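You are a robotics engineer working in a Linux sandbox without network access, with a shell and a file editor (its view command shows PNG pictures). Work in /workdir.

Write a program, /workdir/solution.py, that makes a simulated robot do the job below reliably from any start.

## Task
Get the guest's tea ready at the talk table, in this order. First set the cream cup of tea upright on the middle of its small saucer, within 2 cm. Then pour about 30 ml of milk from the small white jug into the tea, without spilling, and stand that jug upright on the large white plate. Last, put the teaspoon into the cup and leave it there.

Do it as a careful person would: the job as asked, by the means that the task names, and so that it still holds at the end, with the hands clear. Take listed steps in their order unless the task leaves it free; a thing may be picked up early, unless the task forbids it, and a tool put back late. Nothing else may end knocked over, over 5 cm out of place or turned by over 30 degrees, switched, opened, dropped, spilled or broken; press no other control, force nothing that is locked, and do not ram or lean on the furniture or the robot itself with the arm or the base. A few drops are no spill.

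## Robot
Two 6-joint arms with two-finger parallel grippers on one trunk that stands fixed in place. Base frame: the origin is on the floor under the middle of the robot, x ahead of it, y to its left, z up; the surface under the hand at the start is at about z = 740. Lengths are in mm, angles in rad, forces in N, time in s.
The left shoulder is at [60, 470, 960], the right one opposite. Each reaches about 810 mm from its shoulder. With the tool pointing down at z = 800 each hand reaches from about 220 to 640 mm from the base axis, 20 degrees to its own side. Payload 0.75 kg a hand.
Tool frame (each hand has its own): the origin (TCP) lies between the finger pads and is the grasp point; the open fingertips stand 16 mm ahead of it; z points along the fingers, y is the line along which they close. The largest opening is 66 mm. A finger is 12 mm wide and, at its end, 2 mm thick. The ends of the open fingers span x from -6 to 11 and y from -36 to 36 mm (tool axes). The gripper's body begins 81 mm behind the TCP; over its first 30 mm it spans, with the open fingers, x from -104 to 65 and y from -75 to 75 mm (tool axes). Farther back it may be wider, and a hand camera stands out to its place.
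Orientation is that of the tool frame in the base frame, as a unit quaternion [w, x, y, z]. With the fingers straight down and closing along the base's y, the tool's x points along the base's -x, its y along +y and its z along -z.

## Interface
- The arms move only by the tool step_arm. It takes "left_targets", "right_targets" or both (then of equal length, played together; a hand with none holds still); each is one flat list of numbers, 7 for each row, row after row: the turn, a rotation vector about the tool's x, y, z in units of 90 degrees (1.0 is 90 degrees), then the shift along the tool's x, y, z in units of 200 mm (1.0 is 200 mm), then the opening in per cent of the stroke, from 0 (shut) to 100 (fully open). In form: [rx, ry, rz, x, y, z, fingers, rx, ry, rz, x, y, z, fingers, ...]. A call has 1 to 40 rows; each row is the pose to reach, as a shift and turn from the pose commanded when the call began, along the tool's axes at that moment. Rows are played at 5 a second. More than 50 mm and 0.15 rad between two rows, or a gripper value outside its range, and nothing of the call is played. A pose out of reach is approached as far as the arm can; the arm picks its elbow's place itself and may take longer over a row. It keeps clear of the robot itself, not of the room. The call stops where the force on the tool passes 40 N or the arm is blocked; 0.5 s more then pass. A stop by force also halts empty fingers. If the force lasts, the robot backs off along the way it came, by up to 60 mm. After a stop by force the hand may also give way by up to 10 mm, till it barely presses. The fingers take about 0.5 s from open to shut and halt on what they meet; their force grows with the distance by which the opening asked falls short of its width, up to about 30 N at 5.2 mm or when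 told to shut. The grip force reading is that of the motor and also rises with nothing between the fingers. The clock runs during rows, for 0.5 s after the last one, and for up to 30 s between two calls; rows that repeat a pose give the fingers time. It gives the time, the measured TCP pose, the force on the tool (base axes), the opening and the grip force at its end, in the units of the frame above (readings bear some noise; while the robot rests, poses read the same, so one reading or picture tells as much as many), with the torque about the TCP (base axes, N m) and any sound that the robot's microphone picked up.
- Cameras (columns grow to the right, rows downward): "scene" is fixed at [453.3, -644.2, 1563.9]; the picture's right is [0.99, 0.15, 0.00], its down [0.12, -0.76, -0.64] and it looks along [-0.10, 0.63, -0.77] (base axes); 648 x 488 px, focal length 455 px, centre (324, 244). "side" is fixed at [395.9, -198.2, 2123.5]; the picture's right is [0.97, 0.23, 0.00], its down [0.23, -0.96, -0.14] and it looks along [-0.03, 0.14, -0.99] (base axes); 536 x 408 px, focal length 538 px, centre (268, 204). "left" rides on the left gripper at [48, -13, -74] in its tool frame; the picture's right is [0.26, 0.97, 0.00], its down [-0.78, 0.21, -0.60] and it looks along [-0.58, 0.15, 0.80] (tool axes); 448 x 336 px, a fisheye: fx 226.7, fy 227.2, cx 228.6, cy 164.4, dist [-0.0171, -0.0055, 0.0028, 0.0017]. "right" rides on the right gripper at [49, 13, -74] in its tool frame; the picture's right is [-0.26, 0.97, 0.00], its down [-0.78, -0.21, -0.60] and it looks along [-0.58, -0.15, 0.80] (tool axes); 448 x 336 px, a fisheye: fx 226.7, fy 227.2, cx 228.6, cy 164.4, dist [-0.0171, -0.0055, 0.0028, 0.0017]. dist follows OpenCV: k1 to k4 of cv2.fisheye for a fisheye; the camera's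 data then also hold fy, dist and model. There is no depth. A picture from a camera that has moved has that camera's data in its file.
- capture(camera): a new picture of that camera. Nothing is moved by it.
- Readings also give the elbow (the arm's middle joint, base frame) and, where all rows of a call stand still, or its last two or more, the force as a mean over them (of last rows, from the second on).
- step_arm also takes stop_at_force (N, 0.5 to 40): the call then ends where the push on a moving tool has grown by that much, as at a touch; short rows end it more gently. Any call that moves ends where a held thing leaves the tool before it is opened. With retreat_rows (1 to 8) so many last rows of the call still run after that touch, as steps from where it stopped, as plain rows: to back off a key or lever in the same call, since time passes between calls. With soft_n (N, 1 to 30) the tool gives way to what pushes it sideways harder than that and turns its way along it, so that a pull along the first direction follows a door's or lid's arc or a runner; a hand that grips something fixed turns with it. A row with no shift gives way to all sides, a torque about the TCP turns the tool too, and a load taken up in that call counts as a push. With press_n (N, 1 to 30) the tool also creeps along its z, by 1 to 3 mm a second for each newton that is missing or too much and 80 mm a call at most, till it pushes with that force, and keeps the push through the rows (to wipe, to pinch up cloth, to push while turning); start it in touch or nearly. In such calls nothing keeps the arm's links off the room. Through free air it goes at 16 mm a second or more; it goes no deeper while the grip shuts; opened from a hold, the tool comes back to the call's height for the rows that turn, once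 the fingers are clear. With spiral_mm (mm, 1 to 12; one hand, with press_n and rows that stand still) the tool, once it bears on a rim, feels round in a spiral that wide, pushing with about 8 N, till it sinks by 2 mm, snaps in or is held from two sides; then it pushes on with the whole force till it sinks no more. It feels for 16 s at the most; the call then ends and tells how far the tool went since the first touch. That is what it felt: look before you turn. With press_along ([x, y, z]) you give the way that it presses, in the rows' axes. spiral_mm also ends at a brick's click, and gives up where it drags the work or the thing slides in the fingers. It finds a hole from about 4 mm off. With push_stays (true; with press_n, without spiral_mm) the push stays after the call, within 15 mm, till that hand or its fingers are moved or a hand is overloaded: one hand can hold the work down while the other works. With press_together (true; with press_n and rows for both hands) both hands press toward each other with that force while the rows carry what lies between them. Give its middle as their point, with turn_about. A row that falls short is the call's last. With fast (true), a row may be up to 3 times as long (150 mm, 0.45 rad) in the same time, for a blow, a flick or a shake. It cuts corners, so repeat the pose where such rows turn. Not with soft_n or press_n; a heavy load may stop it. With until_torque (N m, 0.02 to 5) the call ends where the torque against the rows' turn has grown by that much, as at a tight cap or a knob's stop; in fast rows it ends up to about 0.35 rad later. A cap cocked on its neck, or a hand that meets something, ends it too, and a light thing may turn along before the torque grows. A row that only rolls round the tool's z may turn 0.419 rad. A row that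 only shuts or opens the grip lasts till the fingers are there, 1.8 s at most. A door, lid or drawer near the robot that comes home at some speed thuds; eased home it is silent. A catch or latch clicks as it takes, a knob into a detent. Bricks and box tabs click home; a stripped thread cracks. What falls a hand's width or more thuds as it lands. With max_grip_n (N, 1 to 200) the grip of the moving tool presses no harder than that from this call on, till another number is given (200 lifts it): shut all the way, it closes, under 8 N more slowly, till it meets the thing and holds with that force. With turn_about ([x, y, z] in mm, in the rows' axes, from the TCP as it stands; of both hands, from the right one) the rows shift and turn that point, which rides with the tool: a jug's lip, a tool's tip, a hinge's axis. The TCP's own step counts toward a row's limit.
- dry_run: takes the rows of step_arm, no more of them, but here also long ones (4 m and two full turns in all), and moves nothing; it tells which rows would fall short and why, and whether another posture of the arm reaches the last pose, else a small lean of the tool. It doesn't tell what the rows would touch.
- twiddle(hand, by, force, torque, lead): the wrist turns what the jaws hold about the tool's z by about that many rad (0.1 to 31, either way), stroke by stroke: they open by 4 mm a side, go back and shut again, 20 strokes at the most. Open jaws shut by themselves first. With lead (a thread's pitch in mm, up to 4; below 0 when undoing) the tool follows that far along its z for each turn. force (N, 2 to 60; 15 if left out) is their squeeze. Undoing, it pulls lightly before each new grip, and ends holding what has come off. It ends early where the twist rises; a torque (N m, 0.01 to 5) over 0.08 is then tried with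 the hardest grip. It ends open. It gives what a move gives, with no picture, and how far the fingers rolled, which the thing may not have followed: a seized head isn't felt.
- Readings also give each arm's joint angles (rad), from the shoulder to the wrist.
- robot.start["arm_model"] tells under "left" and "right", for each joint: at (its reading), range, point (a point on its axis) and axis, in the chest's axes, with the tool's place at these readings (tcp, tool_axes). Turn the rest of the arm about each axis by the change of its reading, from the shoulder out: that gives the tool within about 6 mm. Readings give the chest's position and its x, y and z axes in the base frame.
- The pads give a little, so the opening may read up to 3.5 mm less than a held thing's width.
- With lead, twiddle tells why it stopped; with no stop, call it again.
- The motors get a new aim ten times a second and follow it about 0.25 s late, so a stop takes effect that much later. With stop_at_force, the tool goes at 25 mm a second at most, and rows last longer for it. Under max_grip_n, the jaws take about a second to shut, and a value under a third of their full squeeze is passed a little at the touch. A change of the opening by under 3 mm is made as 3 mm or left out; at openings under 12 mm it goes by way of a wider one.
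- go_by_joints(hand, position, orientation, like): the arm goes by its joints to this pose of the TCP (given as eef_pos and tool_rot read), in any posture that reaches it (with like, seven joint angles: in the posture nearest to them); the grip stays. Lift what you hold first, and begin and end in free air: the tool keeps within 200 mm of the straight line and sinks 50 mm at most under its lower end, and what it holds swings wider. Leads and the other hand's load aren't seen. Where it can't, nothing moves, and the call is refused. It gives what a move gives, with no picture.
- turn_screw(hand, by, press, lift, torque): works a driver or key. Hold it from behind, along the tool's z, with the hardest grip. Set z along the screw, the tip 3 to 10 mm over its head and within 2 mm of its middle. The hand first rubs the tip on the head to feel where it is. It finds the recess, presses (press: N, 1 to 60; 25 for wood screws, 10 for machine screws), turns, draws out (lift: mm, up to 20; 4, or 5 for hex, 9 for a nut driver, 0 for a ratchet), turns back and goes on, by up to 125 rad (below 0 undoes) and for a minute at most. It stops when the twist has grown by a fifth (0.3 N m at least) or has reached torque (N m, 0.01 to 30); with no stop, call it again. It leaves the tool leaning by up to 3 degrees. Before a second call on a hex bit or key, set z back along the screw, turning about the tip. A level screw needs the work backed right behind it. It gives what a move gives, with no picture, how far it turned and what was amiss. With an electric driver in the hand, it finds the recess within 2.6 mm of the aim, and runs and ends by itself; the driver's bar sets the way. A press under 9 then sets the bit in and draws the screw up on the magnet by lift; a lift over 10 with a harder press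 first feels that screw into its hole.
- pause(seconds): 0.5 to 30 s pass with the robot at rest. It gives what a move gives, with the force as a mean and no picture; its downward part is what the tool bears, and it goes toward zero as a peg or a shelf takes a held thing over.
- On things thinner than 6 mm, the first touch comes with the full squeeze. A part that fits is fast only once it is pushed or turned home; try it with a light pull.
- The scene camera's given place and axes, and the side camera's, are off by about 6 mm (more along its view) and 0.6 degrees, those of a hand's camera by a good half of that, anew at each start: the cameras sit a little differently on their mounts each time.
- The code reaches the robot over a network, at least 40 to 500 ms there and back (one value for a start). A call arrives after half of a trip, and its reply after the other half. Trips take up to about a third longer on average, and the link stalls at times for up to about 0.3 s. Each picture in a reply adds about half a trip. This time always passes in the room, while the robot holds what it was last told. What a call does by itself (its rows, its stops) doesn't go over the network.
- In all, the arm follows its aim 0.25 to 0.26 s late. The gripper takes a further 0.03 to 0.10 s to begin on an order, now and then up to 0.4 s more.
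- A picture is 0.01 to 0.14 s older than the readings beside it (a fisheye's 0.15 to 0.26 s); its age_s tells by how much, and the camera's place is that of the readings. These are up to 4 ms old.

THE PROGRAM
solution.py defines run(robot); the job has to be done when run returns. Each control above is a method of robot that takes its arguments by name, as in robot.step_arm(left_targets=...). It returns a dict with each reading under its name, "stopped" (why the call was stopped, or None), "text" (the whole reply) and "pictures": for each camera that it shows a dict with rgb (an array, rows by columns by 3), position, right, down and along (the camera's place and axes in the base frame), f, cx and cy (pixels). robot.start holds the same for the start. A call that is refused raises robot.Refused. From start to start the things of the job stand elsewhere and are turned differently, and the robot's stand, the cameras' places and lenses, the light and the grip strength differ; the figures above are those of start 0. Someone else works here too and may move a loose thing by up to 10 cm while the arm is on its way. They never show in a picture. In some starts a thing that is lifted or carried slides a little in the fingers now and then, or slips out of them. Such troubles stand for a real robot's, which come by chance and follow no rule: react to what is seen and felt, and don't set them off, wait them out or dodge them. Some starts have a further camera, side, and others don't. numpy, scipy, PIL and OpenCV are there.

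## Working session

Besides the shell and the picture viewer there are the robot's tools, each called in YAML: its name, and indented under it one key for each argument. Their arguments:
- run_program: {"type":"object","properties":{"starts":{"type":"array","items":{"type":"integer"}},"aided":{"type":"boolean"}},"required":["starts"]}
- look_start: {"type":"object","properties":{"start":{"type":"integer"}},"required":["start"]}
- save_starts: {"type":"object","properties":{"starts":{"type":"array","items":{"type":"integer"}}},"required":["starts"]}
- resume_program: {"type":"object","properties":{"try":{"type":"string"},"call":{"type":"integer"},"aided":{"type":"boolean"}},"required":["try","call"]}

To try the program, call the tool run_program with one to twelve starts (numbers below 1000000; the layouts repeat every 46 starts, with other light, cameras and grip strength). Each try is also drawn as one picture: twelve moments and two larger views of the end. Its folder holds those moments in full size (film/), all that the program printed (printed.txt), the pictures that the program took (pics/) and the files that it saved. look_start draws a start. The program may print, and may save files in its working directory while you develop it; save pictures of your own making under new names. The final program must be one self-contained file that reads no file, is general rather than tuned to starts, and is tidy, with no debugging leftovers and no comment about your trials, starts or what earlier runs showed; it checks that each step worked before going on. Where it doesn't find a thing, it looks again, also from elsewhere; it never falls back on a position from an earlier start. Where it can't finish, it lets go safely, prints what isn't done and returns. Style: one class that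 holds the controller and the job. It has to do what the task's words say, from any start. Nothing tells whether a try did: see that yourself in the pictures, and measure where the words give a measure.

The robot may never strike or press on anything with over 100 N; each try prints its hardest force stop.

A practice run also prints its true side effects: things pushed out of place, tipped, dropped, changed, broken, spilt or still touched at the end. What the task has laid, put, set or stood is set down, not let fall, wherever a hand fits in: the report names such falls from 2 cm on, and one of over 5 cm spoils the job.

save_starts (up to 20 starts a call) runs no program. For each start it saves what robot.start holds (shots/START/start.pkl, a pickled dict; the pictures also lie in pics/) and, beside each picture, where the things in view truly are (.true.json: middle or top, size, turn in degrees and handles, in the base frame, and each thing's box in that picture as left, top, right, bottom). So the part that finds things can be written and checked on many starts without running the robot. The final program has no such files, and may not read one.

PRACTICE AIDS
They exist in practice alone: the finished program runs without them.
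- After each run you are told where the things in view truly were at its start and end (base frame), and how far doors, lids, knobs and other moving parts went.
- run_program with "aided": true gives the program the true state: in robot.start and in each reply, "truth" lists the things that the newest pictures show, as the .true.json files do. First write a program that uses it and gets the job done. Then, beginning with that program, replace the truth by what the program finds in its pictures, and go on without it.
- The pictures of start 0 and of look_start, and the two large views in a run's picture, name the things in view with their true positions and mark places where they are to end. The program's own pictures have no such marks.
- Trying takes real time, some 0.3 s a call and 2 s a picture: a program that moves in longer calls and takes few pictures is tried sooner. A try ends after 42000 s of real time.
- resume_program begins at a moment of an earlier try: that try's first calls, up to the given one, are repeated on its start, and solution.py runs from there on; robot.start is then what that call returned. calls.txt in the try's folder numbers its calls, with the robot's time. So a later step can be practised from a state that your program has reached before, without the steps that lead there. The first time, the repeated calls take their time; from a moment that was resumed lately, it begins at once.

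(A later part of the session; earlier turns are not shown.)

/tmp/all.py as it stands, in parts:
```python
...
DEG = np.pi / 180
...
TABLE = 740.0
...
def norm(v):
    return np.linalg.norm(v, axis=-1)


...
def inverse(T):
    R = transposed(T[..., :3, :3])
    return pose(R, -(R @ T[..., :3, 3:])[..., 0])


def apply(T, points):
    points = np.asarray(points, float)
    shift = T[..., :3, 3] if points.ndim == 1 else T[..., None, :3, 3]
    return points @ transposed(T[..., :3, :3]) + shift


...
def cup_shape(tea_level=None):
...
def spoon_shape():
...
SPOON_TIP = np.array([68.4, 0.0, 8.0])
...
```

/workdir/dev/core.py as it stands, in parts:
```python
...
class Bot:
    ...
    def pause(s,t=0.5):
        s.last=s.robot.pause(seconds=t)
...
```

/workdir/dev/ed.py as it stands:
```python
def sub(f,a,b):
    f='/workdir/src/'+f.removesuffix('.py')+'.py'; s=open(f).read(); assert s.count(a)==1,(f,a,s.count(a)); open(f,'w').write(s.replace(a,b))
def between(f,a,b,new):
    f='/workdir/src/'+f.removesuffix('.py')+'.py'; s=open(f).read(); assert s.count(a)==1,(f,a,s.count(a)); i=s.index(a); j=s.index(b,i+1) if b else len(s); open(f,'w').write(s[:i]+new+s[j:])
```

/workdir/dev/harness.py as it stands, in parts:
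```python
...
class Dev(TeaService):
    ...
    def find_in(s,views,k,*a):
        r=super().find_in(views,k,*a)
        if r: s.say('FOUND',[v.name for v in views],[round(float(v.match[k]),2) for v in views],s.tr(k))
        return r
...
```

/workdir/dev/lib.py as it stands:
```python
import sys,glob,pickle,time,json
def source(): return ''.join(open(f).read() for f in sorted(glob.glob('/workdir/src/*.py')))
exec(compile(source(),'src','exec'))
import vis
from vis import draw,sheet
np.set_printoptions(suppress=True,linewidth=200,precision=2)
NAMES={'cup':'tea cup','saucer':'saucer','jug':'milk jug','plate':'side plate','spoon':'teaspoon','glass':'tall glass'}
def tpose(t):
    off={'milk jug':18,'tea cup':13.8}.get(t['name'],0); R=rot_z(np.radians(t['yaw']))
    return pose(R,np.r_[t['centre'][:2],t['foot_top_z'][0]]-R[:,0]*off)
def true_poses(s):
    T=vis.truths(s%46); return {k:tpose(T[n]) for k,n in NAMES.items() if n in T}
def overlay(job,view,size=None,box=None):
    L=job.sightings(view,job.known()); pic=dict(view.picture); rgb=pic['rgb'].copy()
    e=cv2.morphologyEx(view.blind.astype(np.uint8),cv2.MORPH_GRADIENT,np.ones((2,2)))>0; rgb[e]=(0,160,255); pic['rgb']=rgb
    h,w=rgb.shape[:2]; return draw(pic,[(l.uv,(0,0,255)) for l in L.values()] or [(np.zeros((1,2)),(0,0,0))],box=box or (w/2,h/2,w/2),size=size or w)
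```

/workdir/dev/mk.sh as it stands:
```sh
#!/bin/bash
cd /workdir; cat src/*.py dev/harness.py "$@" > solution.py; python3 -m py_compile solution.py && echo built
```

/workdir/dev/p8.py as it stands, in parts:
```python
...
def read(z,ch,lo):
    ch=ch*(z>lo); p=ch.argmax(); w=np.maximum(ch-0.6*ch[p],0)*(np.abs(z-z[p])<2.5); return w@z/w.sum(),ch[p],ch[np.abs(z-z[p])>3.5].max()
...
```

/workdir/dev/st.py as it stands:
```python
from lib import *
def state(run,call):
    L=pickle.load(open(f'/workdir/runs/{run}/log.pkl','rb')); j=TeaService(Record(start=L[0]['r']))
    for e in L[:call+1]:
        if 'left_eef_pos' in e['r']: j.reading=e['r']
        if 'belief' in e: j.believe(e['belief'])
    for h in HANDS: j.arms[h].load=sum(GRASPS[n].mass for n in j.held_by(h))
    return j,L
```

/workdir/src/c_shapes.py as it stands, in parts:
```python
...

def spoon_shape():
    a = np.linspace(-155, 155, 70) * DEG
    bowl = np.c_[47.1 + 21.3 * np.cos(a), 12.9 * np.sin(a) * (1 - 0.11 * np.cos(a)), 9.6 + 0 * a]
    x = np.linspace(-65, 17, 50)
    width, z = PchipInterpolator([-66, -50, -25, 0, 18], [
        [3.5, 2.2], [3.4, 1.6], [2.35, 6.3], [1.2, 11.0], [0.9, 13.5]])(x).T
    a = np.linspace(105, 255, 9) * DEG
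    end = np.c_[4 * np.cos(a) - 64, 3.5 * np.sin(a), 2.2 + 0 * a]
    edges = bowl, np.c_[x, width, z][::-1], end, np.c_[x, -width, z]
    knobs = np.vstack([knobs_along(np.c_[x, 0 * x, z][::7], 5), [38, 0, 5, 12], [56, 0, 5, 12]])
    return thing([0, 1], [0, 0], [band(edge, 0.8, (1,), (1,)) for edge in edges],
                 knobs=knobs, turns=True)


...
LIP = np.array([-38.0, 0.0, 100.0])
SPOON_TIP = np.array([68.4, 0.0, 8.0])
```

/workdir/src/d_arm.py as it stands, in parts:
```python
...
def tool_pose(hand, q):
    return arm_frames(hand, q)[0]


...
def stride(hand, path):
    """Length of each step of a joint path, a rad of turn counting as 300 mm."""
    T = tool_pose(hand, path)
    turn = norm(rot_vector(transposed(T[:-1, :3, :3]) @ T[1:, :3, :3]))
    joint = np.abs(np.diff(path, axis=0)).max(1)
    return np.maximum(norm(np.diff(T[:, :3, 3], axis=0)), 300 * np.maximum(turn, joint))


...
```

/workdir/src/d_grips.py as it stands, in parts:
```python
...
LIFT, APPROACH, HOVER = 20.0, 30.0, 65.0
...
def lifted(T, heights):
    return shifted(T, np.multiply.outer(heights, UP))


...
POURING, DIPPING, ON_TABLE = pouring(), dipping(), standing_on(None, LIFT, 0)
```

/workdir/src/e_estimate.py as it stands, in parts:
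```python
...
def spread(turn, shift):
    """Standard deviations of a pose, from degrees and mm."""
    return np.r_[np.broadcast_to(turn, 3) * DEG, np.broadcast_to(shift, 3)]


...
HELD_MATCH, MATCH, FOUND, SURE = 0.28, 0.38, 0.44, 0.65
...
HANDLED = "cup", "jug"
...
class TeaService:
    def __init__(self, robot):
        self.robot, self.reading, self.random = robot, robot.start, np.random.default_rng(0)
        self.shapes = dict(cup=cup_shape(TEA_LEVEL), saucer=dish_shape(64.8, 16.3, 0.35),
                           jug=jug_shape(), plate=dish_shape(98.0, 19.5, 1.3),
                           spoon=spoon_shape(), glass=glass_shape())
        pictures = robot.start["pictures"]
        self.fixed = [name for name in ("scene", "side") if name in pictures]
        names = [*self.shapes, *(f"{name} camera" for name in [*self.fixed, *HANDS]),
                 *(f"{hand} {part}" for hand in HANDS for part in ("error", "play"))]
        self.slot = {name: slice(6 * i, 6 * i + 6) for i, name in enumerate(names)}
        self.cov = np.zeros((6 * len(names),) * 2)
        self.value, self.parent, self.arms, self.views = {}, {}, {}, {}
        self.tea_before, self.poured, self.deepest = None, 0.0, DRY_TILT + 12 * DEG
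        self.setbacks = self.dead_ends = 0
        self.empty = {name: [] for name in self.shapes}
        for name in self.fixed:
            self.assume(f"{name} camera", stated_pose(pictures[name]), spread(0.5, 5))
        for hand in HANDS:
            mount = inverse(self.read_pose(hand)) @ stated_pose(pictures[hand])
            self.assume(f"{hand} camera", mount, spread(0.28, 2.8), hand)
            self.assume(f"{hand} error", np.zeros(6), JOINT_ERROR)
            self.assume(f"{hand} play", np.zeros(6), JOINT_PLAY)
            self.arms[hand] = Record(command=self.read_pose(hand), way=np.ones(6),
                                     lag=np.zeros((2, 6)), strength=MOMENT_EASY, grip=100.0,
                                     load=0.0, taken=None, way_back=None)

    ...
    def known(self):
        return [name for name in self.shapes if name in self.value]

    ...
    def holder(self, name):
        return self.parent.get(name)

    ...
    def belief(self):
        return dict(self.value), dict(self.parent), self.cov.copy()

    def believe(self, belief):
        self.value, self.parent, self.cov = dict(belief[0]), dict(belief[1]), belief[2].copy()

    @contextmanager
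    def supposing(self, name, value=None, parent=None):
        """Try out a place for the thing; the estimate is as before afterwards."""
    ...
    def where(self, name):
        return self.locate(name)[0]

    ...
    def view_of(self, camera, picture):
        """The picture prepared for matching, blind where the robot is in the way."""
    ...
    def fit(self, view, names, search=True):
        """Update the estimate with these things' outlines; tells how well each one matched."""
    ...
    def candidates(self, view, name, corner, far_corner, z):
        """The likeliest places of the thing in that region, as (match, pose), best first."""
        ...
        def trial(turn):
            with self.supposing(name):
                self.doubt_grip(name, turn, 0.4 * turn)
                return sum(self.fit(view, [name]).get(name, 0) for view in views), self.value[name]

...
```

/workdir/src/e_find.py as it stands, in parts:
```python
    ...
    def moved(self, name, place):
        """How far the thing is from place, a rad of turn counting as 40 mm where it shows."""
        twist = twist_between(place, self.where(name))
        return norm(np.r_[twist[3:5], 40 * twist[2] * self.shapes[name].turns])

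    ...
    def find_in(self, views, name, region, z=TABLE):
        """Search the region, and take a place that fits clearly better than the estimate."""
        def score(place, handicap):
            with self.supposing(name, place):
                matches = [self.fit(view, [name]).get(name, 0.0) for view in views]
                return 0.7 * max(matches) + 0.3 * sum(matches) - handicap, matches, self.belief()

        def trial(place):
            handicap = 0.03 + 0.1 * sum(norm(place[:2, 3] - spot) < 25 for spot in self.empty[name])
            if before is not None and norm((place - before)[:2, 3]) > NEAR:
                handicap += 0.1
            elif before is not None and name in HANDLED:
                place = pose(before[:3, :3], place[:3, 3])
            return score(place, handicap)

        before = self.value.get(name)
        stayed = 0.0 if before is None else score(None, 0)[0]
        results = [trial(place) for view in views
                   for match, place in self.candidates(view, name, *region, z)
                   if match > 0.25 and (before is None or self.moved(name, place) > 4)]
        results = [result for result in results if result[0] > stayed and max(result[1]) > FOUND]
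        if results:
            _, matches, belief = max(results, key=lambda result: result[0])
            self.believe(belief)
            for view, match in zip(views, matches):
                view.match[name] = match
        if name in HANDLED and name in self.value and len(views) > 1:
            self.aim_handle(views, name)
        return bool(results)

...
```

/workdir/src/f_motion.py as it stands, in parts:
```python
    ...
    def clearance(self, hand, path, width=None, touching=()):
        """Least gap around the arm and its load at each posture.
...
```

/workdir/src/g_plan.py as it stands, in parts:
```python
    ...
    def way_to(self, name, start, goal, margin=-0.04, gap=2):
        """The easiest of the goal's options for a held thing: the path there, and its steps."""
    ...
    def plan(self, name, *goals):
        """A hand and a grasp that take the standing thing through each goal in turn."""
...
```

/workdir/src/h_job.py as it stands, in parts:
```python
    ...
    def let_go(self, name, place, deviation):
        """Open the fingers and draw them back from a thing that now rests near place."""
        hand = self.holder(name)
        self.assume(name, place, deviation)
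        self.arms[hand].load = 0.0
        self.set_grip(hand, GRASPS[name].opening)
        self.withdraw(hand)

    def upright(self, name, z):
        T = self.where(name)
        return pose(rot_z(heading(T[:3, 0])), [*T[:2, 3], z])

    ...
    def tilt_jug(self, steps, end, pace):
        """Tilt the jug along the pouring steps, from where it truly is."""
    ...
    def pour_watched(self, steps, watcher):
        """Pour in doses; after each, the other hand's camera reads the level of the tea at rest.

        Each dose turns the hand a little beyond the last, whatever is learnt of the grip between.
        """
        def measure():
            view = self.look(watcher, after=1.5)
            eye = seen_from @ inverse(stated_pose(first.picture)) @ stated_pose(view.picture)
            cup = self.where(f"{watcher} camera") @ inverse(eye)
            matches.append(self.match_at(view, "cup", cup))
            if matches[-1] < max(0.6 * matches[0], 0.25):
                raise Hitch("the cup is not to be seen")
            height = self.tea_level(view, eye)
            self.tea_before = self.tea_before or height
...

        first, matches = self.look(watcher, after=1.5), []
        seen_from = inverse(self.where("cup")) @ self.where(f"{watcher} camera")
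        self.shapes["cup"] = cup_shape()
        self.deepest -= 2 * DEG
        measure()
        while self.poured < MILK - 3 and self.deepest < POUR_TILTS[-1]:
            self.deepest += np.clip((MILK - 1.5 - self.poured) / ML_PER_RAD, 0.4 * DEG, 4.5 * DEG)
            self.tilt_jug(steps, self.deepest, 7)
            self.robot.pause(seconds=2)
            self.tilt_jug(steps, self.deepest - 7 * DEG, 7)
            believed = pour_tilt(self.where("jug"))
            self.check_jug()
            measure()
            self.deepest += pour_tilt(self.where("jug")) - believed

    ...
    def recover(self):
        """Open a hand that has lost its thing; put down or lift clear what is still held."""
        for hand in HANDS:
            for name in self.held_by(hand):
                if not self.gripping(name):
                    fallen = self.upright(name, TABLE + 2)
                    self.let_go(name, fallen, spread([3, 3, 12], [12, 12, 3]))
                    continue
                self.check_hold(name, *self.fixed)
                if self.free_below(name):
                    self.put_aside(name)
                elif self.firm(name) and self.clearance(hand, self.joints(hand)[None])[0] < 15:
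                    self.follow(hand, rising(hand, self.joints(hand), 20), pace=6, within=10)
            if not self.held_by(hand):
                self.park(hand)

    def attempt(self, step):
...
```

View /workdir/dev/v.png

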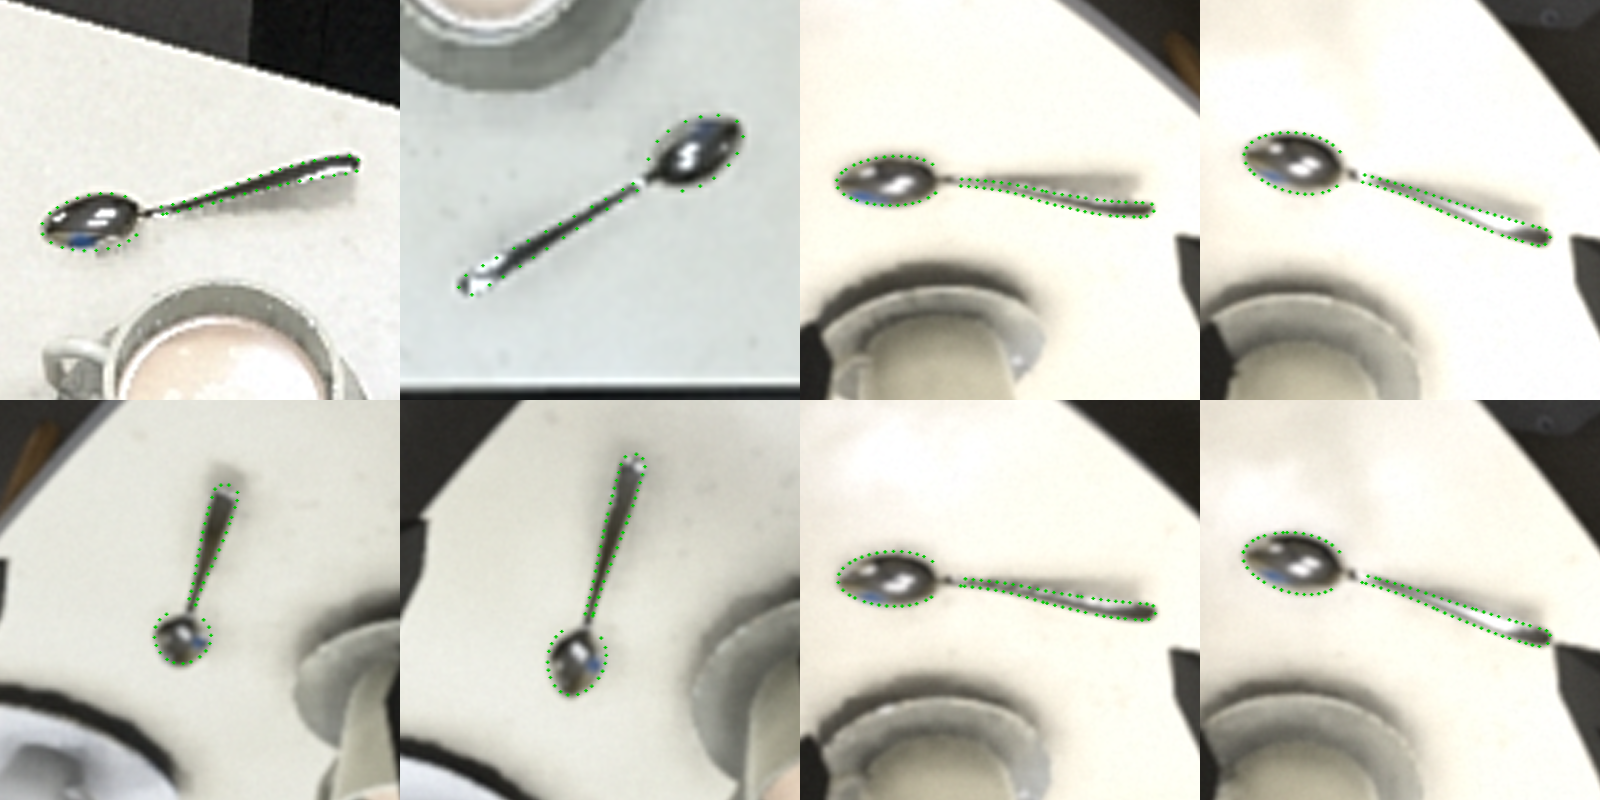

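```bash
cd /workdir; cat > /tmp/e.py <<'EOF'
import sys; sys.path.insert(0,'/workdir/dev')
from ed import sub,between
sub('c_shapes','''def spoon_shape():
    a = np.linspace(-155, 155, 70) * DEG
    bowl = np.c_[47.1 + 21.3 * np.cos(a), 12.9 * np.sin(a) * (1 - 0.11 * np.cos(a)), 9.6 + 0 * a]
    x = np.linspace(-65, 17, 50)
    width, z = PchipInterpolator([-66, -50, -25, 0, 18], [
        [3.5, 2.2], [3.4, 1.6], [2.35, 6.3], [1.2, 11.0], [0.9, 13.5]])(x).T
    a = np.linspace(105, 255, 9) * DEG
    end = np.c_[4 * np.cos(a) - 64, 3.5 * np.sin(a), 2.2 + 0 * a]
''','''def spoon_shape(stem, rim):
    """The spoon lying with its handle, from end to neck, and its bowl's rim at these heights."""
    a = np.linspace(-155, 155, 70) * DEG
    bowl = np.c_[47.1 + 21.3 * np.cos(a), 12.9 * np.sin(a) * (1 - 0.11 * np.cos(a)), rim + 0 * a]
    x, widths = np.linspace(-65, 17, 50), [3.5, 3.4, 2.35, 1.2, 0.9]
    width, z = PchipInterpolator([-66, -50, -25, 0, 18], np.c_[widths, stem])(x).T
    a = np.linspace(105, 255, 9) * DEG
    end = np.c_[4 * np.cos(a) - 64, 3.5 * np.sin(a), stem[0] + 0 * a]
''')
sub('c_shapes','''SPOON_TIP = np.array([68.4, 0.0, 8.0])
''','''SPOON_TIP = np.array([68.4, 0.0, 8.0])
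FACE_UP = spoon_shape([2.2, 1.6, 6.3, 11.0, 13.5], 9.6)
FACE_DOWN = spoon_shape([14.3, 14.8, 11.0, 3.7, 1.4], 0.8)
''')
sub('e_estimate','spoon=spoon_shape(),','spoon=FACE_UP,')
sub('e_estimate','''        return dict(self.value), dict(self.parent), self.cov.copy()
''','''        return dict(self.value), dict(self.parent), self.cov.copy(), self.shapes["spoon"]
''')
sub('e_estimate','''dict(belief[0]), dict(belief[1]), belief[2].copy()
''','''dict(belief[0]), dict(belief[1]), belief[2].copy()
        self.shapes["spoon"] = belief[3]
''')
sub('e_find','''        before = self.value.get(name)
        stayed = 0.0 if before is None else score(None, 0)[0]
        results = [trial(place) for view in views
                   for match, place in self.candidates(view, name, *region, z)
                   if match > 0.25 and (before is None or self.moved(name, place) > 4)]
''','''        def trials(shape):
            new = before is None or shape is not self.shapes[name]
            with self.supposing(name):
                self.shapes[name] = shape
                return [trial(place) for view in views
                        for match, place in self.candidates(view, name, *region, z)
                        if match > 0.25 and (new or self.moved(name, place) > 4)]

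        before = self.value.get(name)
        stayed = 0.0 if before is None else score(None, 0)[0]
        results = trials(self.shapes[name] if name != "spoon" else FACE_UP)
        if name == "spoon" and name in self.dropped:
            results += trials(FACE_DOWN)
''')
sub('e_estimate','''        self.empty = {name: [] for name in self.shapes}
''','''        self.empty, self.dropped = {name: [] for name in self.shapes}, set()
''')
sub('h_job','''                    fallen = self.upright(name, TABLE + 2)
                    self.let_go(name, fallen, spread([3, 3, 12], [12, 12, 3]))
''','''                    self.dropped.add(name)
                    askew = 3 if name in HANDLED else 0.1
                    self.let_go(name, self.upright(name, TABLE),
                                spread([askew, askew, 12], [12, 12, askew]))
''')
sub('h_job','''            self.tilt_jug(steps, self.deepest, 7)
            self.robot.pause(seconds=2)
''','''            width = self.width(self.holder("jug"))
            self.tilt_jug(steps, self.deepest, 7)
            if abs(self.width(self.holder("jug")) - width) < 0.35:
                self.robot.pause(seconds=2)
''')
sub('h_job','''        Each dose turns the hand a little beyond the last, whatever is learnt of the grip between.
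''','''        Each dose turns the hand a little beyond the last, whatever is learnt of the grip between.
        It is cut short where the opening tells that the jug has slid.
''')
EOF
python3 /tmp/e.py; sed -i "s/if 'belief' in e: j.believe(e\['belief'\])/if 'belief' in e: b=e['belief']; j.believe((*b[:3],FACE_DOWN if len(b)>3 and b[3].pieces[0,2]<5 else FACE_UP))/" dev/st.py dev/harness.py; grep -n "believe" dev/st.py dev/harness.py; grep -ln "spoon_shape()" dev/*.py
cd dev; export OMP_NUM_THREADS=1; cat > q6.py <<'EOF'
from st import *
# both spoon variants on logged views of a lying spoon
for run in sorted(sum([glob.glob(f'/workdir/runs/{p}*') for p in sys.argv[1:]],[])):
    run=run.split('/')[-1]; tr=open(f'/workdir/runs/{run}/trace.txt').read().split('\n')
    picks=[int(l.split()[0]) for l in tr if ' PICK spoon' in l]
    if not picks: continue
    j,L=state(run,picks[0]); out=[]
    for i in range(picks[0]-3,len(L)):
        e=L[i]
        if 'left_eef_pos' in e['r']: j.reading=e['r']
        if e['call']!='capture' or e.get('tag')!='confirm' or 'spoon' not in e['belief'][0] or e['belief'][1]['spoon'] or e['belief'][0]['spoon'][2,3]>745: continue
        j.believe((*e['belief'][:3],FACE_UP)); cam=e['args']['camera']; v=j.view_of(cam,e['r']['pictures'][cam]); v.match=j.fit(v,j.known())
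        place=j.where('spoon'); j.dropped={'spoon'}; m0=v.match.get('spoon',0)
        if m0<SURE: j.find_in([v],'spoon',(place[:2,3]-125,place[:2,3]+125),740)
        out.append(f"{cam[:2]}{m0*100:.0f}>{v.match.get('spoon',0)*100:.0f}{'D' if j.shapes['spoon'] is FACE_DOWN else ''}")
        if len(out)>9: break
    print(run,' '.join(out),flush=True)
EOF
(timeout 560 python3 q6.py 035 034 > /tmp/a.txt 2>&1 &  timeout 560 python3 q6.py 032 033 > /tmp/b.txt 2>&1; wait); cat /tmp/a.txt /tmp/b.txt
```

```text
dev/st.py:6:        if 'belief' in e: b=e['belief']; j.believe((*b[:3],FACE_DOWN if len(b)>3 and b[3].pieces[0,2]<5 else FACE_UP))
dev/harness.py:64:        if 'belief' in e: b=e['belief']; j.believe((*b[:3],FACE_DOWN if len(b)>3 and b[3].pieces[0,2]<5 else FACE_UP))
dev/q4.py
034_start104 sc71>71 le63>63 le61>61
034_start64 sc81>81 ri42>50D ri47>47
034_start72 sc72>72 le63>63 le60>60 sc68>68 le51>51 le64>64
034_start81 sc63>63 le77>77 le69>69
034_start93 sc59>59 ri52>52 ri59>59 sc67>67 ri76>76 ri67>67
034_start96 sc71>71 le49>49 le63>63
035_start100 sc64>64 ri57>57 ri56>56
035_start94 sc72>72 le45>45 le2>49 sc43>47D sc49>49 ri47>47 ri42>42 sc4>66D si21>66D ri11>51D
035_start95 sc76>76 ri5>57 sc17>63 sc63>63 le43>63D le61>61 sc61>61 le54>54 le63>63 sc34>48D
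035_start97 sc61>61 ri75>75 ri73>73
035_start98 sc62>62 ri74>74 ri69>69
035_start99 sc69>69 ri78>78 ri75>75
032_start69 sc59>59 le46>46 le53>53
032_start70 sc68>68 le57>57 le62>62
032_start71 sc66>66 ri35>52D sc67>67 ri56>56 sc75>75 ri61>61 ri48>48
032_start73 sc70>70 le54>54 le55>55
032_start74 sc69>69 ri68>68 ri70>70
032_start75 sc71>71 si81>81 ri77>77 ri68>68
033_start76 sc74>74 ri63>63 ri62>62 sc63>63 ri41>41 ri33>33 sc58>58
033_start77 sc44>52D ri75>75 ri67>67
033_start78 sc78>78 ri44>52D ri54>54
033_start79 sc73>73 si76>76 le48>58D le7>77 sc71>71 sc72>72 ri81>81 ri74>74
033_start81 sc62>62 le79>79 le74>74
```

```bash
cd /workdir; cat > /tmp/e.py <<'EOF'
import sys; sys.path.insert(0,'/workdir/dev')
from ed import sub,between
between('e_find','        def trials(shape):','        results = [result for','''        def trials(shape):
            with self.supposing(name):
                self.shapes[name] = shape
                return [trial(place) for view in views
                        for match, place in self.candidates(view, name, *region, z)
                        if match > 0.25 and (before is None or self.moved(name, place) > 4)]

        before = self.value.get(name)
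        stayed = 0.0 if before is None else score(None, 0)[0]
        if name == "spoon" and before is None and self.empty[name]:
            results = trials(FACE_UP) + trials(FACE_DOWN)
        else:
            results = trials(self.shapes[name])
''')
sub('e_find','''        """Search the region, and take a place that fits clearly better than the estimate."""
''','''        """Search the region, and take a place that fits clearly better than the estimate.

        A spoon that has gone missing may lie either way up.
        """
''')
sub('e_estimate','''        self.empty, self.dropped = {name: [] for name in self.shapes}, set()
''','''        self.empty = {name: [] for name in self.shapes}
''')
sub('h_job','''                    self.dropped.add(name)
''','')
EOF
python3 /tmp/e.py; cat dev/x8.py; cat > /tmp/x.py <<'EOF'

RESUME='035_start94',311
def experiment(j):
    j.shapes['cup']=cup_shape(); j.focus='spoon'; j.arms['right'].taken=j.value['spoon']
    j.recover(); j.attempt(j.add_spoon); j.attempt(j.check_seats)
EOF
dev/mk.sh /tmp/x.py; sed -n '310,314p' runs/035_start94/calls.txt | cut -c1-150
```

```text
RESUME='019_start4',202
def experiment(j):
    j.focus='jug'; hand=j.holder('jug'); watcher=other_than(hand); S=j.steps_of(POURING,hand); J=j.where('jug')
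    k=int(round(pour_tilt(J)/(5*DEG))); steps=min(S,key=lambda s: norm(twist_between(s[k],J)*spread(1/DEG**2,1))+norm(s[0,:2,3]-[425,-58.5]))
    e=j.old[187]; first=list(e['r']['pictures'].values())[0]; seen_from=inverse(e['poses']['cup'])@e['eye']; j.shapes['cup']=cup_shape(); j.tea_before=44.35
    def measure(after):
        j.views.clear(); j.doubt_grip('jug',.3,.2); v=j.look(watcher,after); j.tea_level(v,seen_from@inverse(stated_pose(first))@stated_pose(v.picture))
    for aim in (56.9,59.5):
        j.tilt_jug(steps,aim*DEG,6)
        for i in range(8): measure(0.5 if i<5 else 2)
    j.tilt_jug(steps,50*DEG,6)
    for i in range(4): measure(0.5)
    j.tilt_jug(steps,DRY_TILT,12)
    for i in range(2): measure(1.5)
built
310 656.1 s capture
311 660.5 s step_arm
312 662.3 s step_arm
313 665.7 s step_arm
314 667.1 s step_arm
```

resume_program:
  try: "035_start94"
  call: 311
  aided: true

```text
start 94: the program ran to its end; ended at 907 s after 96 calls; force stops 0; side effects: none; picture: runs/036_start94/film.png
truly, at the start (base frame, mm): tea cup middle [538.0, 163.0, 777.0], turned -90.0 degrees; saucer middle [442.0, 17.0, 751.0], turned -8.0 degrees; milk jug middle [573.0, -169.0, 790.0], turned 154.0 degrees; side plate middle [381.0, -258.0, 750.0], turned 0.0 degrees; teaspoon middle [286.0, -3.0, 747.0], turned -75.0 degrees; tall glass middle [696.0, -136.0, 815.0], turned -90.0 degrees
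truly, at the end (base frame, mm): tea cup middle [444.0, 5.0, 782.0], turned -89.0 degrees; saucer middle [442.0, 17.0, 751.0], turned -8.0 degrees; milk jug middle [386.0, -239.0, 796.0], turned 75.0 degrees; side plate middle [381.0, -258.0, 750.0], turned 0.0 degrees; teaspoon middle [476.0, 20.0, 813.0], turned -176.0 degrees; flyer middle [323.0, -563.0, 760.0], its own corners [[272.0, -457.0, 760.0], [269.0, -667.0, 760.0], [374.0, -669.0, 760.0], [377.0, -459.0, 760.0]], 100% lying open; flyer middle [335.0, -566.0, 760.0], its own corners [[280.0, -462.0, 760.0], [285.0, -672.0, 760.0], [390.0, -670.0, 760.0], [385.0, -460.0, 760.0]], 100% lying open; banded flyer bundle middle [317.0, -562.0, 750.0], turned -89.0 degrees; paint pot lid middle [511.0, -681.0, 969.0], turned -96.0 degrees; paint pot lid middle [463.0, -757.0, 969.0], turned -110.0 degrees; linen colour leaf middle [329.0, 543.0, 742.0], turned to -0.0 degrees (shut 0.0, open 360.0); oat milk colour leaf middle [322.0, 526.0, 741.0], turned to -0.0 degrees (shut 0.0, open 360.0); paint pot middle [511.0, -681.0, 937.0], turned -96.0 degrees; butter colour leaf middle [342.0, 558.0, 742.0], turned to -0.0 degrees (shut 0.0, open 360.0); ivory colour leaf middle [320.0, 507.0, 741.0], turned to -0.0 degrees (shut 0.0, open 360.0); paint pot middle [463.0, -757.0, 937.0], turned -110.0 degrees
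truly, parts that move: linen colour leaf turns from 0 (shut) to 360 (open) degrees: -0 at the start, -0 to -0 on the way, -0 at the end; oat milk colour leaf turns from 0 (shut) to 360 (open) degrees: -0 at the start, -0 to -0 on the way, -0 at the end; butter colour leaf turns from 0 (shut) to 360 (open) degrees: -0 at the start, -0 to -0 on the way, -0 at the end; ivory colour leaf turns from 0 (shut) to 360 (open) degrees: -0 at the start, -0 to -0 on the way, -0 at the end; almond colour leaf turns from 0 (shut) to 360 (open) degrees: -0 at the start, -0 to -0 on the way, -0 at the end; shell colour leaf turns from 0 (shut) to 360 (open) degrees: -0 at the start, -0 to -0 on the way, -0 at the end; pearl colour leaf turns from 0 (shut) to 360 (open) degrees: 0 at the start, 0 to 0 on the way, 0 at the end; mixed whites fan deck cover turns from 0 (shut) to 360 (open) degrees: 0 at the start, 0 to 0 on the way, 0 at the end
poured 0.0 real 568s cpu 40s
```

```bash
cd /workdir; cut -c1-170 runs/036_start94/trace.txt
```

```text
8 scene confirm cup65 sau51 jug59 pla82 spo3 gla80 | spoon [395.9 -85.5 747. ] y-76 t0.0 | d[ 67.9 -60.5  -1. ] y-60 t176 
8 FOUND ['scene'] [0.5] spoon [336.4 -24.2 747. ] y121 t0.0 | d[ 8.4  0.8 -1. ] y-60 t176
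10 side confirm cup56 sau19 jug65 pla84 spo22 gla63 | spoon [336.4 -24.2 747. ] y121 t0.0 | d[ 8.4  0.8 -1. ] y-60 t176 
10 FOUND ['side'] [0.63] spoon [333.2 -25.1 747. ] y-60 t0.0 | d[ 5.2 -0.1 -1. ] y-60 t176
12 VANTAGE ('right', array([333.2, -25.1, 740. ]), 0.7853981633974483) True
14 right confirm cup56 sau61 jug55 pla66 spo11 | spoon [333.1 -25.1 747. ] y-60 t0.0 | d[ 5.1 -0.1 -1. ] y-60 t176 w65.5
14 FOUND ['right'] [0.46] spoon [317.5  13.7 747. ] y113 t0.0 | d[-10.5  38.7  -1. ] y-60 t176
18 VANTAGE ('left', array([317.5,  13.7, 740. ]), 1.1344640137963142) True
20 left confirm cup52 sau57 jug49 pla68 spo7 gla32 | spoon [317.5  13.7 747. ] y113 t0.0 | d[-10.5  38.7  -1. ] y-60 t176 w66.0
20 FOUND ['left'] [0.52] spoon [334.7 -27.  747. ] y-61 t0.0 | d[ 6.7 -2.  -1. ] y-60 t176
24 VANTAGE ('right', array([334.7, -27. , 740. ]), 0.9599310885968813) True
26 right confirm cup50 sau56 jug59 pla69 spo14 | spoon [334.7 -27.  747. ] y-61 t0.0 | d[ 6.7 -2.  -1. ] y-60 t176 w65.5
26 FORGET spoon [334.7 -27.  747. ] y-61 t0.0 | d[ 6.7 -2.  -1. ] y-60 t176
28 scene seek cup62 sau50 jug65 pla75 gla80 |  
30 side seek cup59 sau19 jug64 pla85 gla63 |  
30 FOUND ['right', 'scene', 'side'] [0.5, 0.62, 0.53] spoon [334.3 -28.  747.1] y-61 t0.0 | d[ 6.3 -3.  -0.9] y-60 t176
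34 VANTAGE ('right', array([334.3, -28. , 740.1]), 0.7853981633974483) True
36 right confirm cup55 sau51 jug56 pla68 spo45 | spoon [334.3 -27.8 747.1] y-61 t0.0 | d[ 6.3 -2.8 -0.9] y-60 t176 w65.5
38 PICK spoon left sector180 az0 pitch80 xz-0.2 risk0
43 left confirm cup67 sau53 jug55 pla63 spo50 | spoon [334.4 -27.6 747.1] y-61 t0.0 | d[ 6.4 -2.6 -0.9] y-60 t176 w66.0
50 left confirm cup60 sau58 jug55 pla61 spo47 | spoon [334.4 -27.6 747.1] y-61 t0.0 | d[ 6.4 -2.6 -0.9] y-60 t176 w24.5
53 left pick cup61 sau51 jug50 pla48 spo38 | spoon [334.4 -27.7 747.1] y-61 t0.0 | d[ 6.4 -2.7 -0.9] y-60 t176 w24.5
58 left check_hold cup60 sau57 spo59 | spoon [333.  -25.1 764.4] y-61 t0.3 | d[ 7.  -3.1 -0.6] y-60 t176 w6.5
60 scene confirm cup73 sau51 jug59 pla80 spo50 gla79 | spoon [333.2 -25.7 765.3] y-61 t0.2 | d[ 7.2 -3.7 -0.7] y-60 t176 
60 CARRY spoon [470.1  14.7 895.1] risk0
64 left check_hold sau50 jug40 pla58 spo60 | spoon [336.3  60.7 793.6] y-84 t12.7 | d[ 8.3 -3.3 -0.4] y-83 t164 w6.5
68 left check_hold spo50 gla37 | spoon [343.8 122.7 818.3] y-107 t25.8 | d[ 7.8 -3.3  0.3] y-106 t151 w6.5
72 left check_hold cup6 sau11 spo55 gla41 | spoon [371.5 131.  847.3] y-130 t39.2 | d[ 8.5 -4.   1.3] y-129 t138 w6.5
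76 left check_hold cup56 sau18 pla53 spo18 gla40 | spoon [411.5  87.4 871.8] y-155 t52.5 | d[ 4.5 -5.6 -3.2] y-151 t121 w6.0
80 left check_hold cup32 sau14 jug54 pla51 spo24 gla42 | spoon [463.2  15.  897.4] y179 t65.7 | d[ 3.2 -5.  -3.6] y-175 t107 w6.0
82 scene confirm cup66 sau49 jug60 pla81 gla80 | spoon [463.   15.  897.1] y180 t65.6 | d[ 3.  -5.  -3.9] y-175 t107 
90 left add_spoon cup48 sau15 spo65 gla34 | spoon [478.1  15.2 810.7] y179 t41.4 | d[ 2.1 -4.8 -2.3] y-176 t123 w66.0
94 scene confirm cup64 sau51 jug60 pla82 spo14 gla80 | spoon [478.1  15.2 810.7] y179 t41.4 | d[ 2.1 -4.8 -2.3] y-176 t123 
96 side confirm cup61 sau19 jug64 pla84 spo25 gla63 | spoon [478.1  15.2 810.7] y179 t41.4 | d[ 2.1 -4.8 -2.3] y-176 t123 
```

View /workdir/runs/036_start94/film.png

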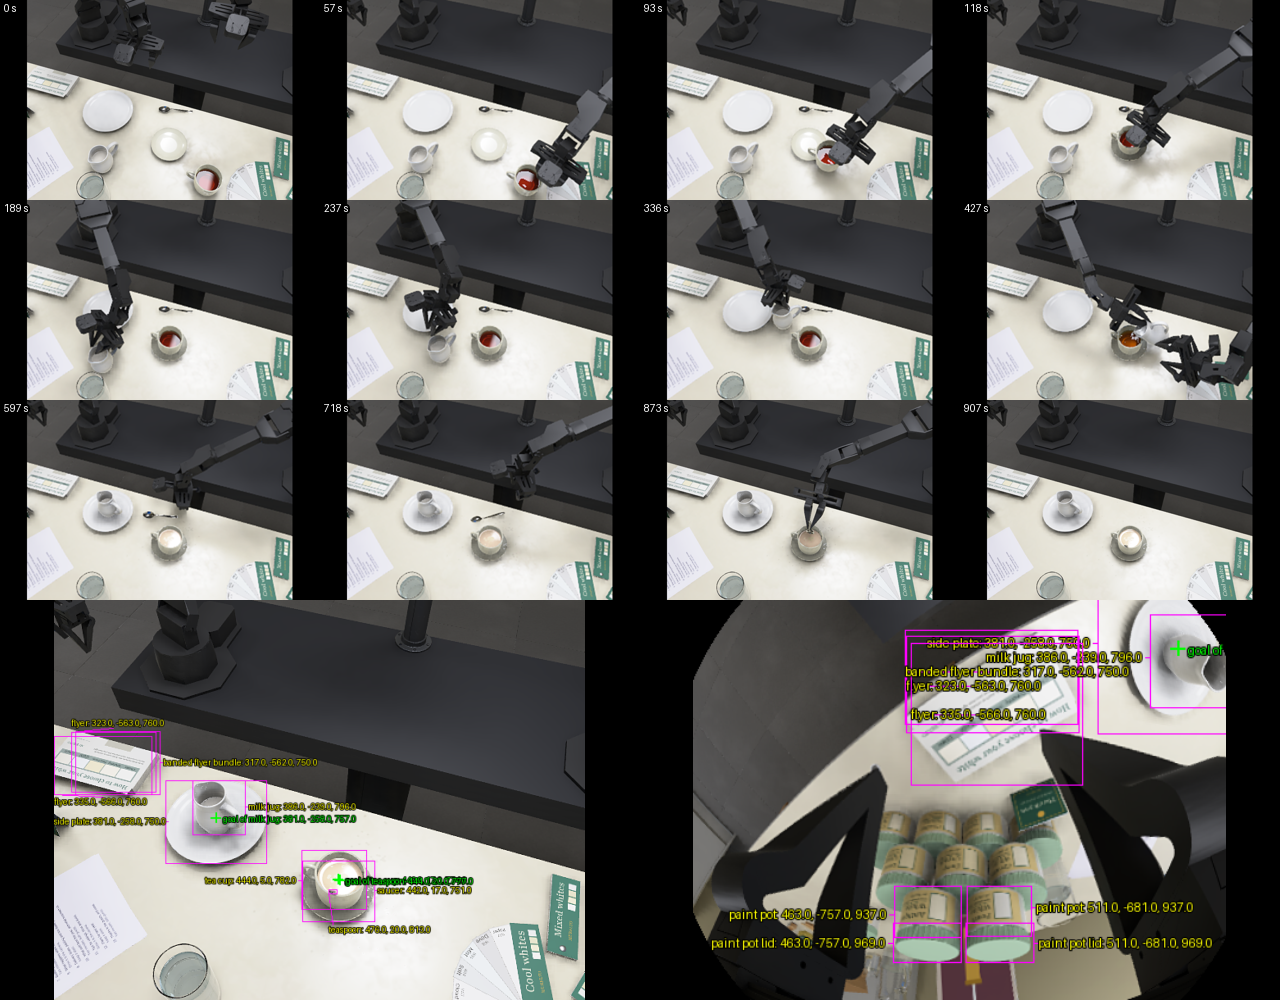

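```bash
cd /workdir/dev; export OMP_NUM_THREADS=1; cat > q7.py <<'EOF'
from st import *
for run in sorted(sum([glob.glob(f'/workdir/runs/{p}*') for p in sys.argv[1:]],[])):
    run=run.split('/')[-1]; tr=open(f'/workdir/runs/{run}/trace.txt').read().split('\n')
    picks=[int(l.split()[0]) for l in tr if ' PICK spoon' in l]
    for c in picks[-1:]:
        j,L=state(run,c); t=time.time()
        p=j.plan('spoon',DIPPING); start=lifted(j.where('spoon'),LIFT)
        with j.supposing('spoon',inverse(p.hanging),p.hand):
            w=j.way_to('spoon',start,DIPPING); T=tool_pose(p.hand,w.path)@j.value['spoon']; tip=apply(T,SPOON_TIP)
            print(run,p.hand,f"far{norm((j.where('cup')-start)[:2,3]):.0f} len{stride(p.hand,w.path).sum():.0f} risk{w.risk:.0f} gap{j.clearance(p.hand,w.path,12).min():.0f} z",(T[::5,2,3]-740).round().astype(int),f'{time.time()-t:.0f}s',flush=True)
EOF
(timeout 560 python3 q7.py 035 034 031 > /tmp/a.txt 2>&1 &  timeout 560 python3 q7.py 032 033 030 > /tmp/b.txt 2>&1; wait); cat /tmp/a.txt /tmp/b.txt
```

```text
031_start63 right far163 len829 risk0 gap13 z [ 20  94 118 142 165 170 149] 1s
031_start64 right far148 len520 risk0 gap13 z [ 20  78  75  85 106 128 149] 1s
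031_start65 left far247 len740 risk0 gap13 z [ 20  80 110 140 170 170 150] 1s
031_start67 right far153 len526 risk0 gap13 z [ 20  98 115 125 125 128 150] 1s
031_start68 left far285 len470 risk0 gap13 z [ 20  38  70 101 132 164 149] 1s
031_start7 right far278 len486 risk0 gap13 z [ 20  57  86 114 142 170 155] 1s
034_start104 left far258 len953 risk0 gap11 z [ 20  30  50  54  89 124 159] 0s
034_start64 right far147 len520 risk0 gap13 z [ 20  78  75  85 106 128 149] 1s
034_start72 left far229 len629 risk0 gap15 z [ 22  55  84 113 141 170 159] 0s
034_start81 left far176 len486 risk0 gap12 z [ 20  41  63  85 106 128 149] 0s
034_start93 right far145 len693 risk0 gap15 z [ 22  92 115 138 161 170 159] 2s
034_start96 left far234 len909 risk0 gap13 z [ 20  41  72 103 133 164 159] 0s
035_start100 right far154 len485 risk0 gap13 z [ 20  41  63  85 106 128 150] 0s
035_start94 right far133 len429 risk0 gap13 z [ 20  71  82  85 106 128 150] 1s
035_start95 left far185 len1164 risk0 gap14 z [ 22  43  73 103 134 164 159] 1s
035_start97 right far199 len544 risk0 gap13 z [ 20  75 100 125 150 170 150] 1s
035_start98 right far180 len472 risk0 gap12 z [ 20  42  63  85 106 128 149] 0s
035_start99 right far275 len578 risk0 gap12 z [ 20  97 125 103  99 127 155] 1s
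030_start11 left far153 len639 risk0 gap11 z [ 20  34  58  83 107 131 155] 0s
030_start13 left far234 len631 risk0 gap11 z [ 20  30  50  77 105 132 159] 1s
030_start15 left far208 len1050 risk0 gap11 z [ 20  30  50  61  94 127 159] 0s
030_start2 left far158 len748 risk0 gap11 z [ 20  37  61  86 110 135 159] 0s
030_start5 right far202 len762 risk0 gap11 z [ 20  90 115 120 110 124 149] 1s
032_start69 left far167 len425 risk0 gap13 z [ 20  42  63  85 106 128 149] 0s
032_start70 left far201 len472 risk0 gap12 z [ 20  39  61  83 105 127 149] 0s
032_start71 right far159 len518 risk0 gap14 z [ 22  85 109 132 156 170 149] 1s
032_start73 left far211 len728 risk0 gap13 z [ 20  67  95 124 153 170 149] 1s
032_start74 right far273 len641 risk0 gap11 z [ 20  30  50  63  95 127 159] 0s
032_start75 right far154 len649 risk0 gap12 z [ 20  80  66  82 106 130 155] 1s
033_start76 right far145 len512 risk0 gap14 z [ 22  43  65  86 107 128 150] 1s
033_start77 right far127 len682 risk0 gap12 z [ 20  43  66  89 113 136 159] 0s
033_start78 right far169 len575 risk0 gap12 z [ 20  39  63  87 111 135 159] 0s
033_start79 right far144 len583 risk0 gap13 z [ 20 121 138 154 170 170 149] 1s
033_start81 left far173 len488 risk0 gap12 z [ 20  42  63  85 106 128 149] 0s
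```

```bash
cd /workdir; cat > /tmp/e.py <<'EOF'
import sys; sys.path.insert(0,'/workdir/dev')
from ed import sub,between
sub('f_motion','''                    return Record(path=path, risk=max(height - 50, 0) * (name in HANDLED))
''','''                    high, long = max(height - 50, 0), min(stride(hand, path).sum() / 30, 28)
                    return Record(path=path, risk=high if name in HANDLED else long)
''')
EOF
python3 /tmp/e.py; cd dev; export OMP_NUM_THREADS=1; (timeout 560 python3 q7.py 035 034 031 > /tmp/a.txt 2>&1 &  timeout 560 python3 q7.py 032 033 030 > /tmp/b.txt 2>&1; wait); cat /tmp/a.txt /tmp/b.txt
```

```text
031_start63 right far163 len543 risk18 gap13 z [ 20 114 132 149 167 170 149] 5s
031_start64 right far148 len512 risk17 gap13 z [ 20  78  75  85 106 128 149] 11s
031_start65 left far247 len668 risk22 gap13 z [ 20  83 112 141 170 170 150] 5s
031_start67 right far153 len515 risk17 gap13 z [ 20  42  63  85 107 128 150] 4s
031_start68 left far285 len470 risk16 gap13 z [ 20  38  70 101 132 164 149] 3s
031_start7 right far278 len386 risk13 gap13 z [ 20  57  85 113 142 170 149] 4s
034_start104 left far258 len683 risk23 gap13 z [ 20  39  70 101 133 164 149] 6s
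034_start64 right far147 len514 risk17 gap13 z [ 20  78  75  85 106 128 149] 9s
034_start72 left far229 len541 risk18 gap15 z [ 22  53  83 112 141 170 149] 4s
034_start81 left far176 len492 risk16 gap12 z [ 20  41  63  85 106 128 149] 3s
034_start93 right far145 len693 risk23 gap15 z [ 22  92 115 138 161 170 159] 4s
034_start96 left far234 len719 risk24 gap13 z [ 20  37  67  97 128 158 155] 4s
035_start100 right far154 len447 risk15 gap13 z [ 20  41  63  85 106 128 150] 3s
035_start94 right far133 len427 risk14 gap13 z [ 20  71  82  85 106 128 150] 6s
035_start95 left far185 len1164 risk28 gap14 z [ 22  43  73 103 134 164 159] 4s
035_start97 right far199 len468 risk16 gap13 z [ 20  92 112 133 153 170 150] 4s
035_start98 right far180 len447 risk15 gap11 z [ 20  38  60  83 105 127 149] 4s
035_start99 right far275 len529 risk18 gap12 z [ 20  79  85  85  93 121 149] 9s
030_start11 right far153 len452 risk15 gap13 z [ 20 113 131 149 166 170 150] 6s
030_start13 left far234 len450 risk15 gap12 z [ 20  30  45  71  97 123 150] 5s
030_start15 right far208 len489 risk16 gap12 z [ 20  43  66  90 113 136 159] 2s
030_start2 right far158 len494 risk16 gap12 z [ 20  96 114 125 111 128 150] 6s
030_start5 right far202 len467 risk16 gap13 z [ 20  91 112 132 153 170 149] 4s
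032_start69 left far167 len403 risk13 gap13 z [ 20  42  63  85 106 128 149] 2s
032_start70 left far201 len472 risk16 gap12 z [ 20  39  61  83 105 127 149] 4s
032_start71 right far159 len457 risk15 gap14 z [ 22  89 111 134 156 170 149] 11s
032_start73 right far211 len553 risk18 gap12 z [ 20  30  45  71  97 123 149] 4s
032_start74 right far273 len599 risk20 gap13 z [ 20  32  65  98 131 163 149] 4s
032_start75 right far154 len521 risk17 gap13 z [ 20  94 116 139 161 170 149] 10s
033_start76 right far145 len455 risk15 gap14 z [ 22  43  65  86 107 128 150] 4s
033_start77 right far127 len593 risk20 gap12 z [ 20  42  65  87 110 132 155] 2s
033_start78 right far169 len546 risk18 gap12 z [ 20  34  58  82 107 131 155] 4s
033_start79 right far144 len583 risk19 gap13 z [ 20 121 138 154 170 170 149] 5s
033_start81 left far173 len488 risk16 gap12 z [ 20  42  63  85 106 128 149] 4s
```

```bash
cd /workdir; dev/mk.sh; rm -rf old/src_037; cp -r src old/src_037; df -h /workdir | tail -1; du -sh runs
```

```text
built
/dev/vda        252G  8.1G   74G  10% /
6.2G	runs
```

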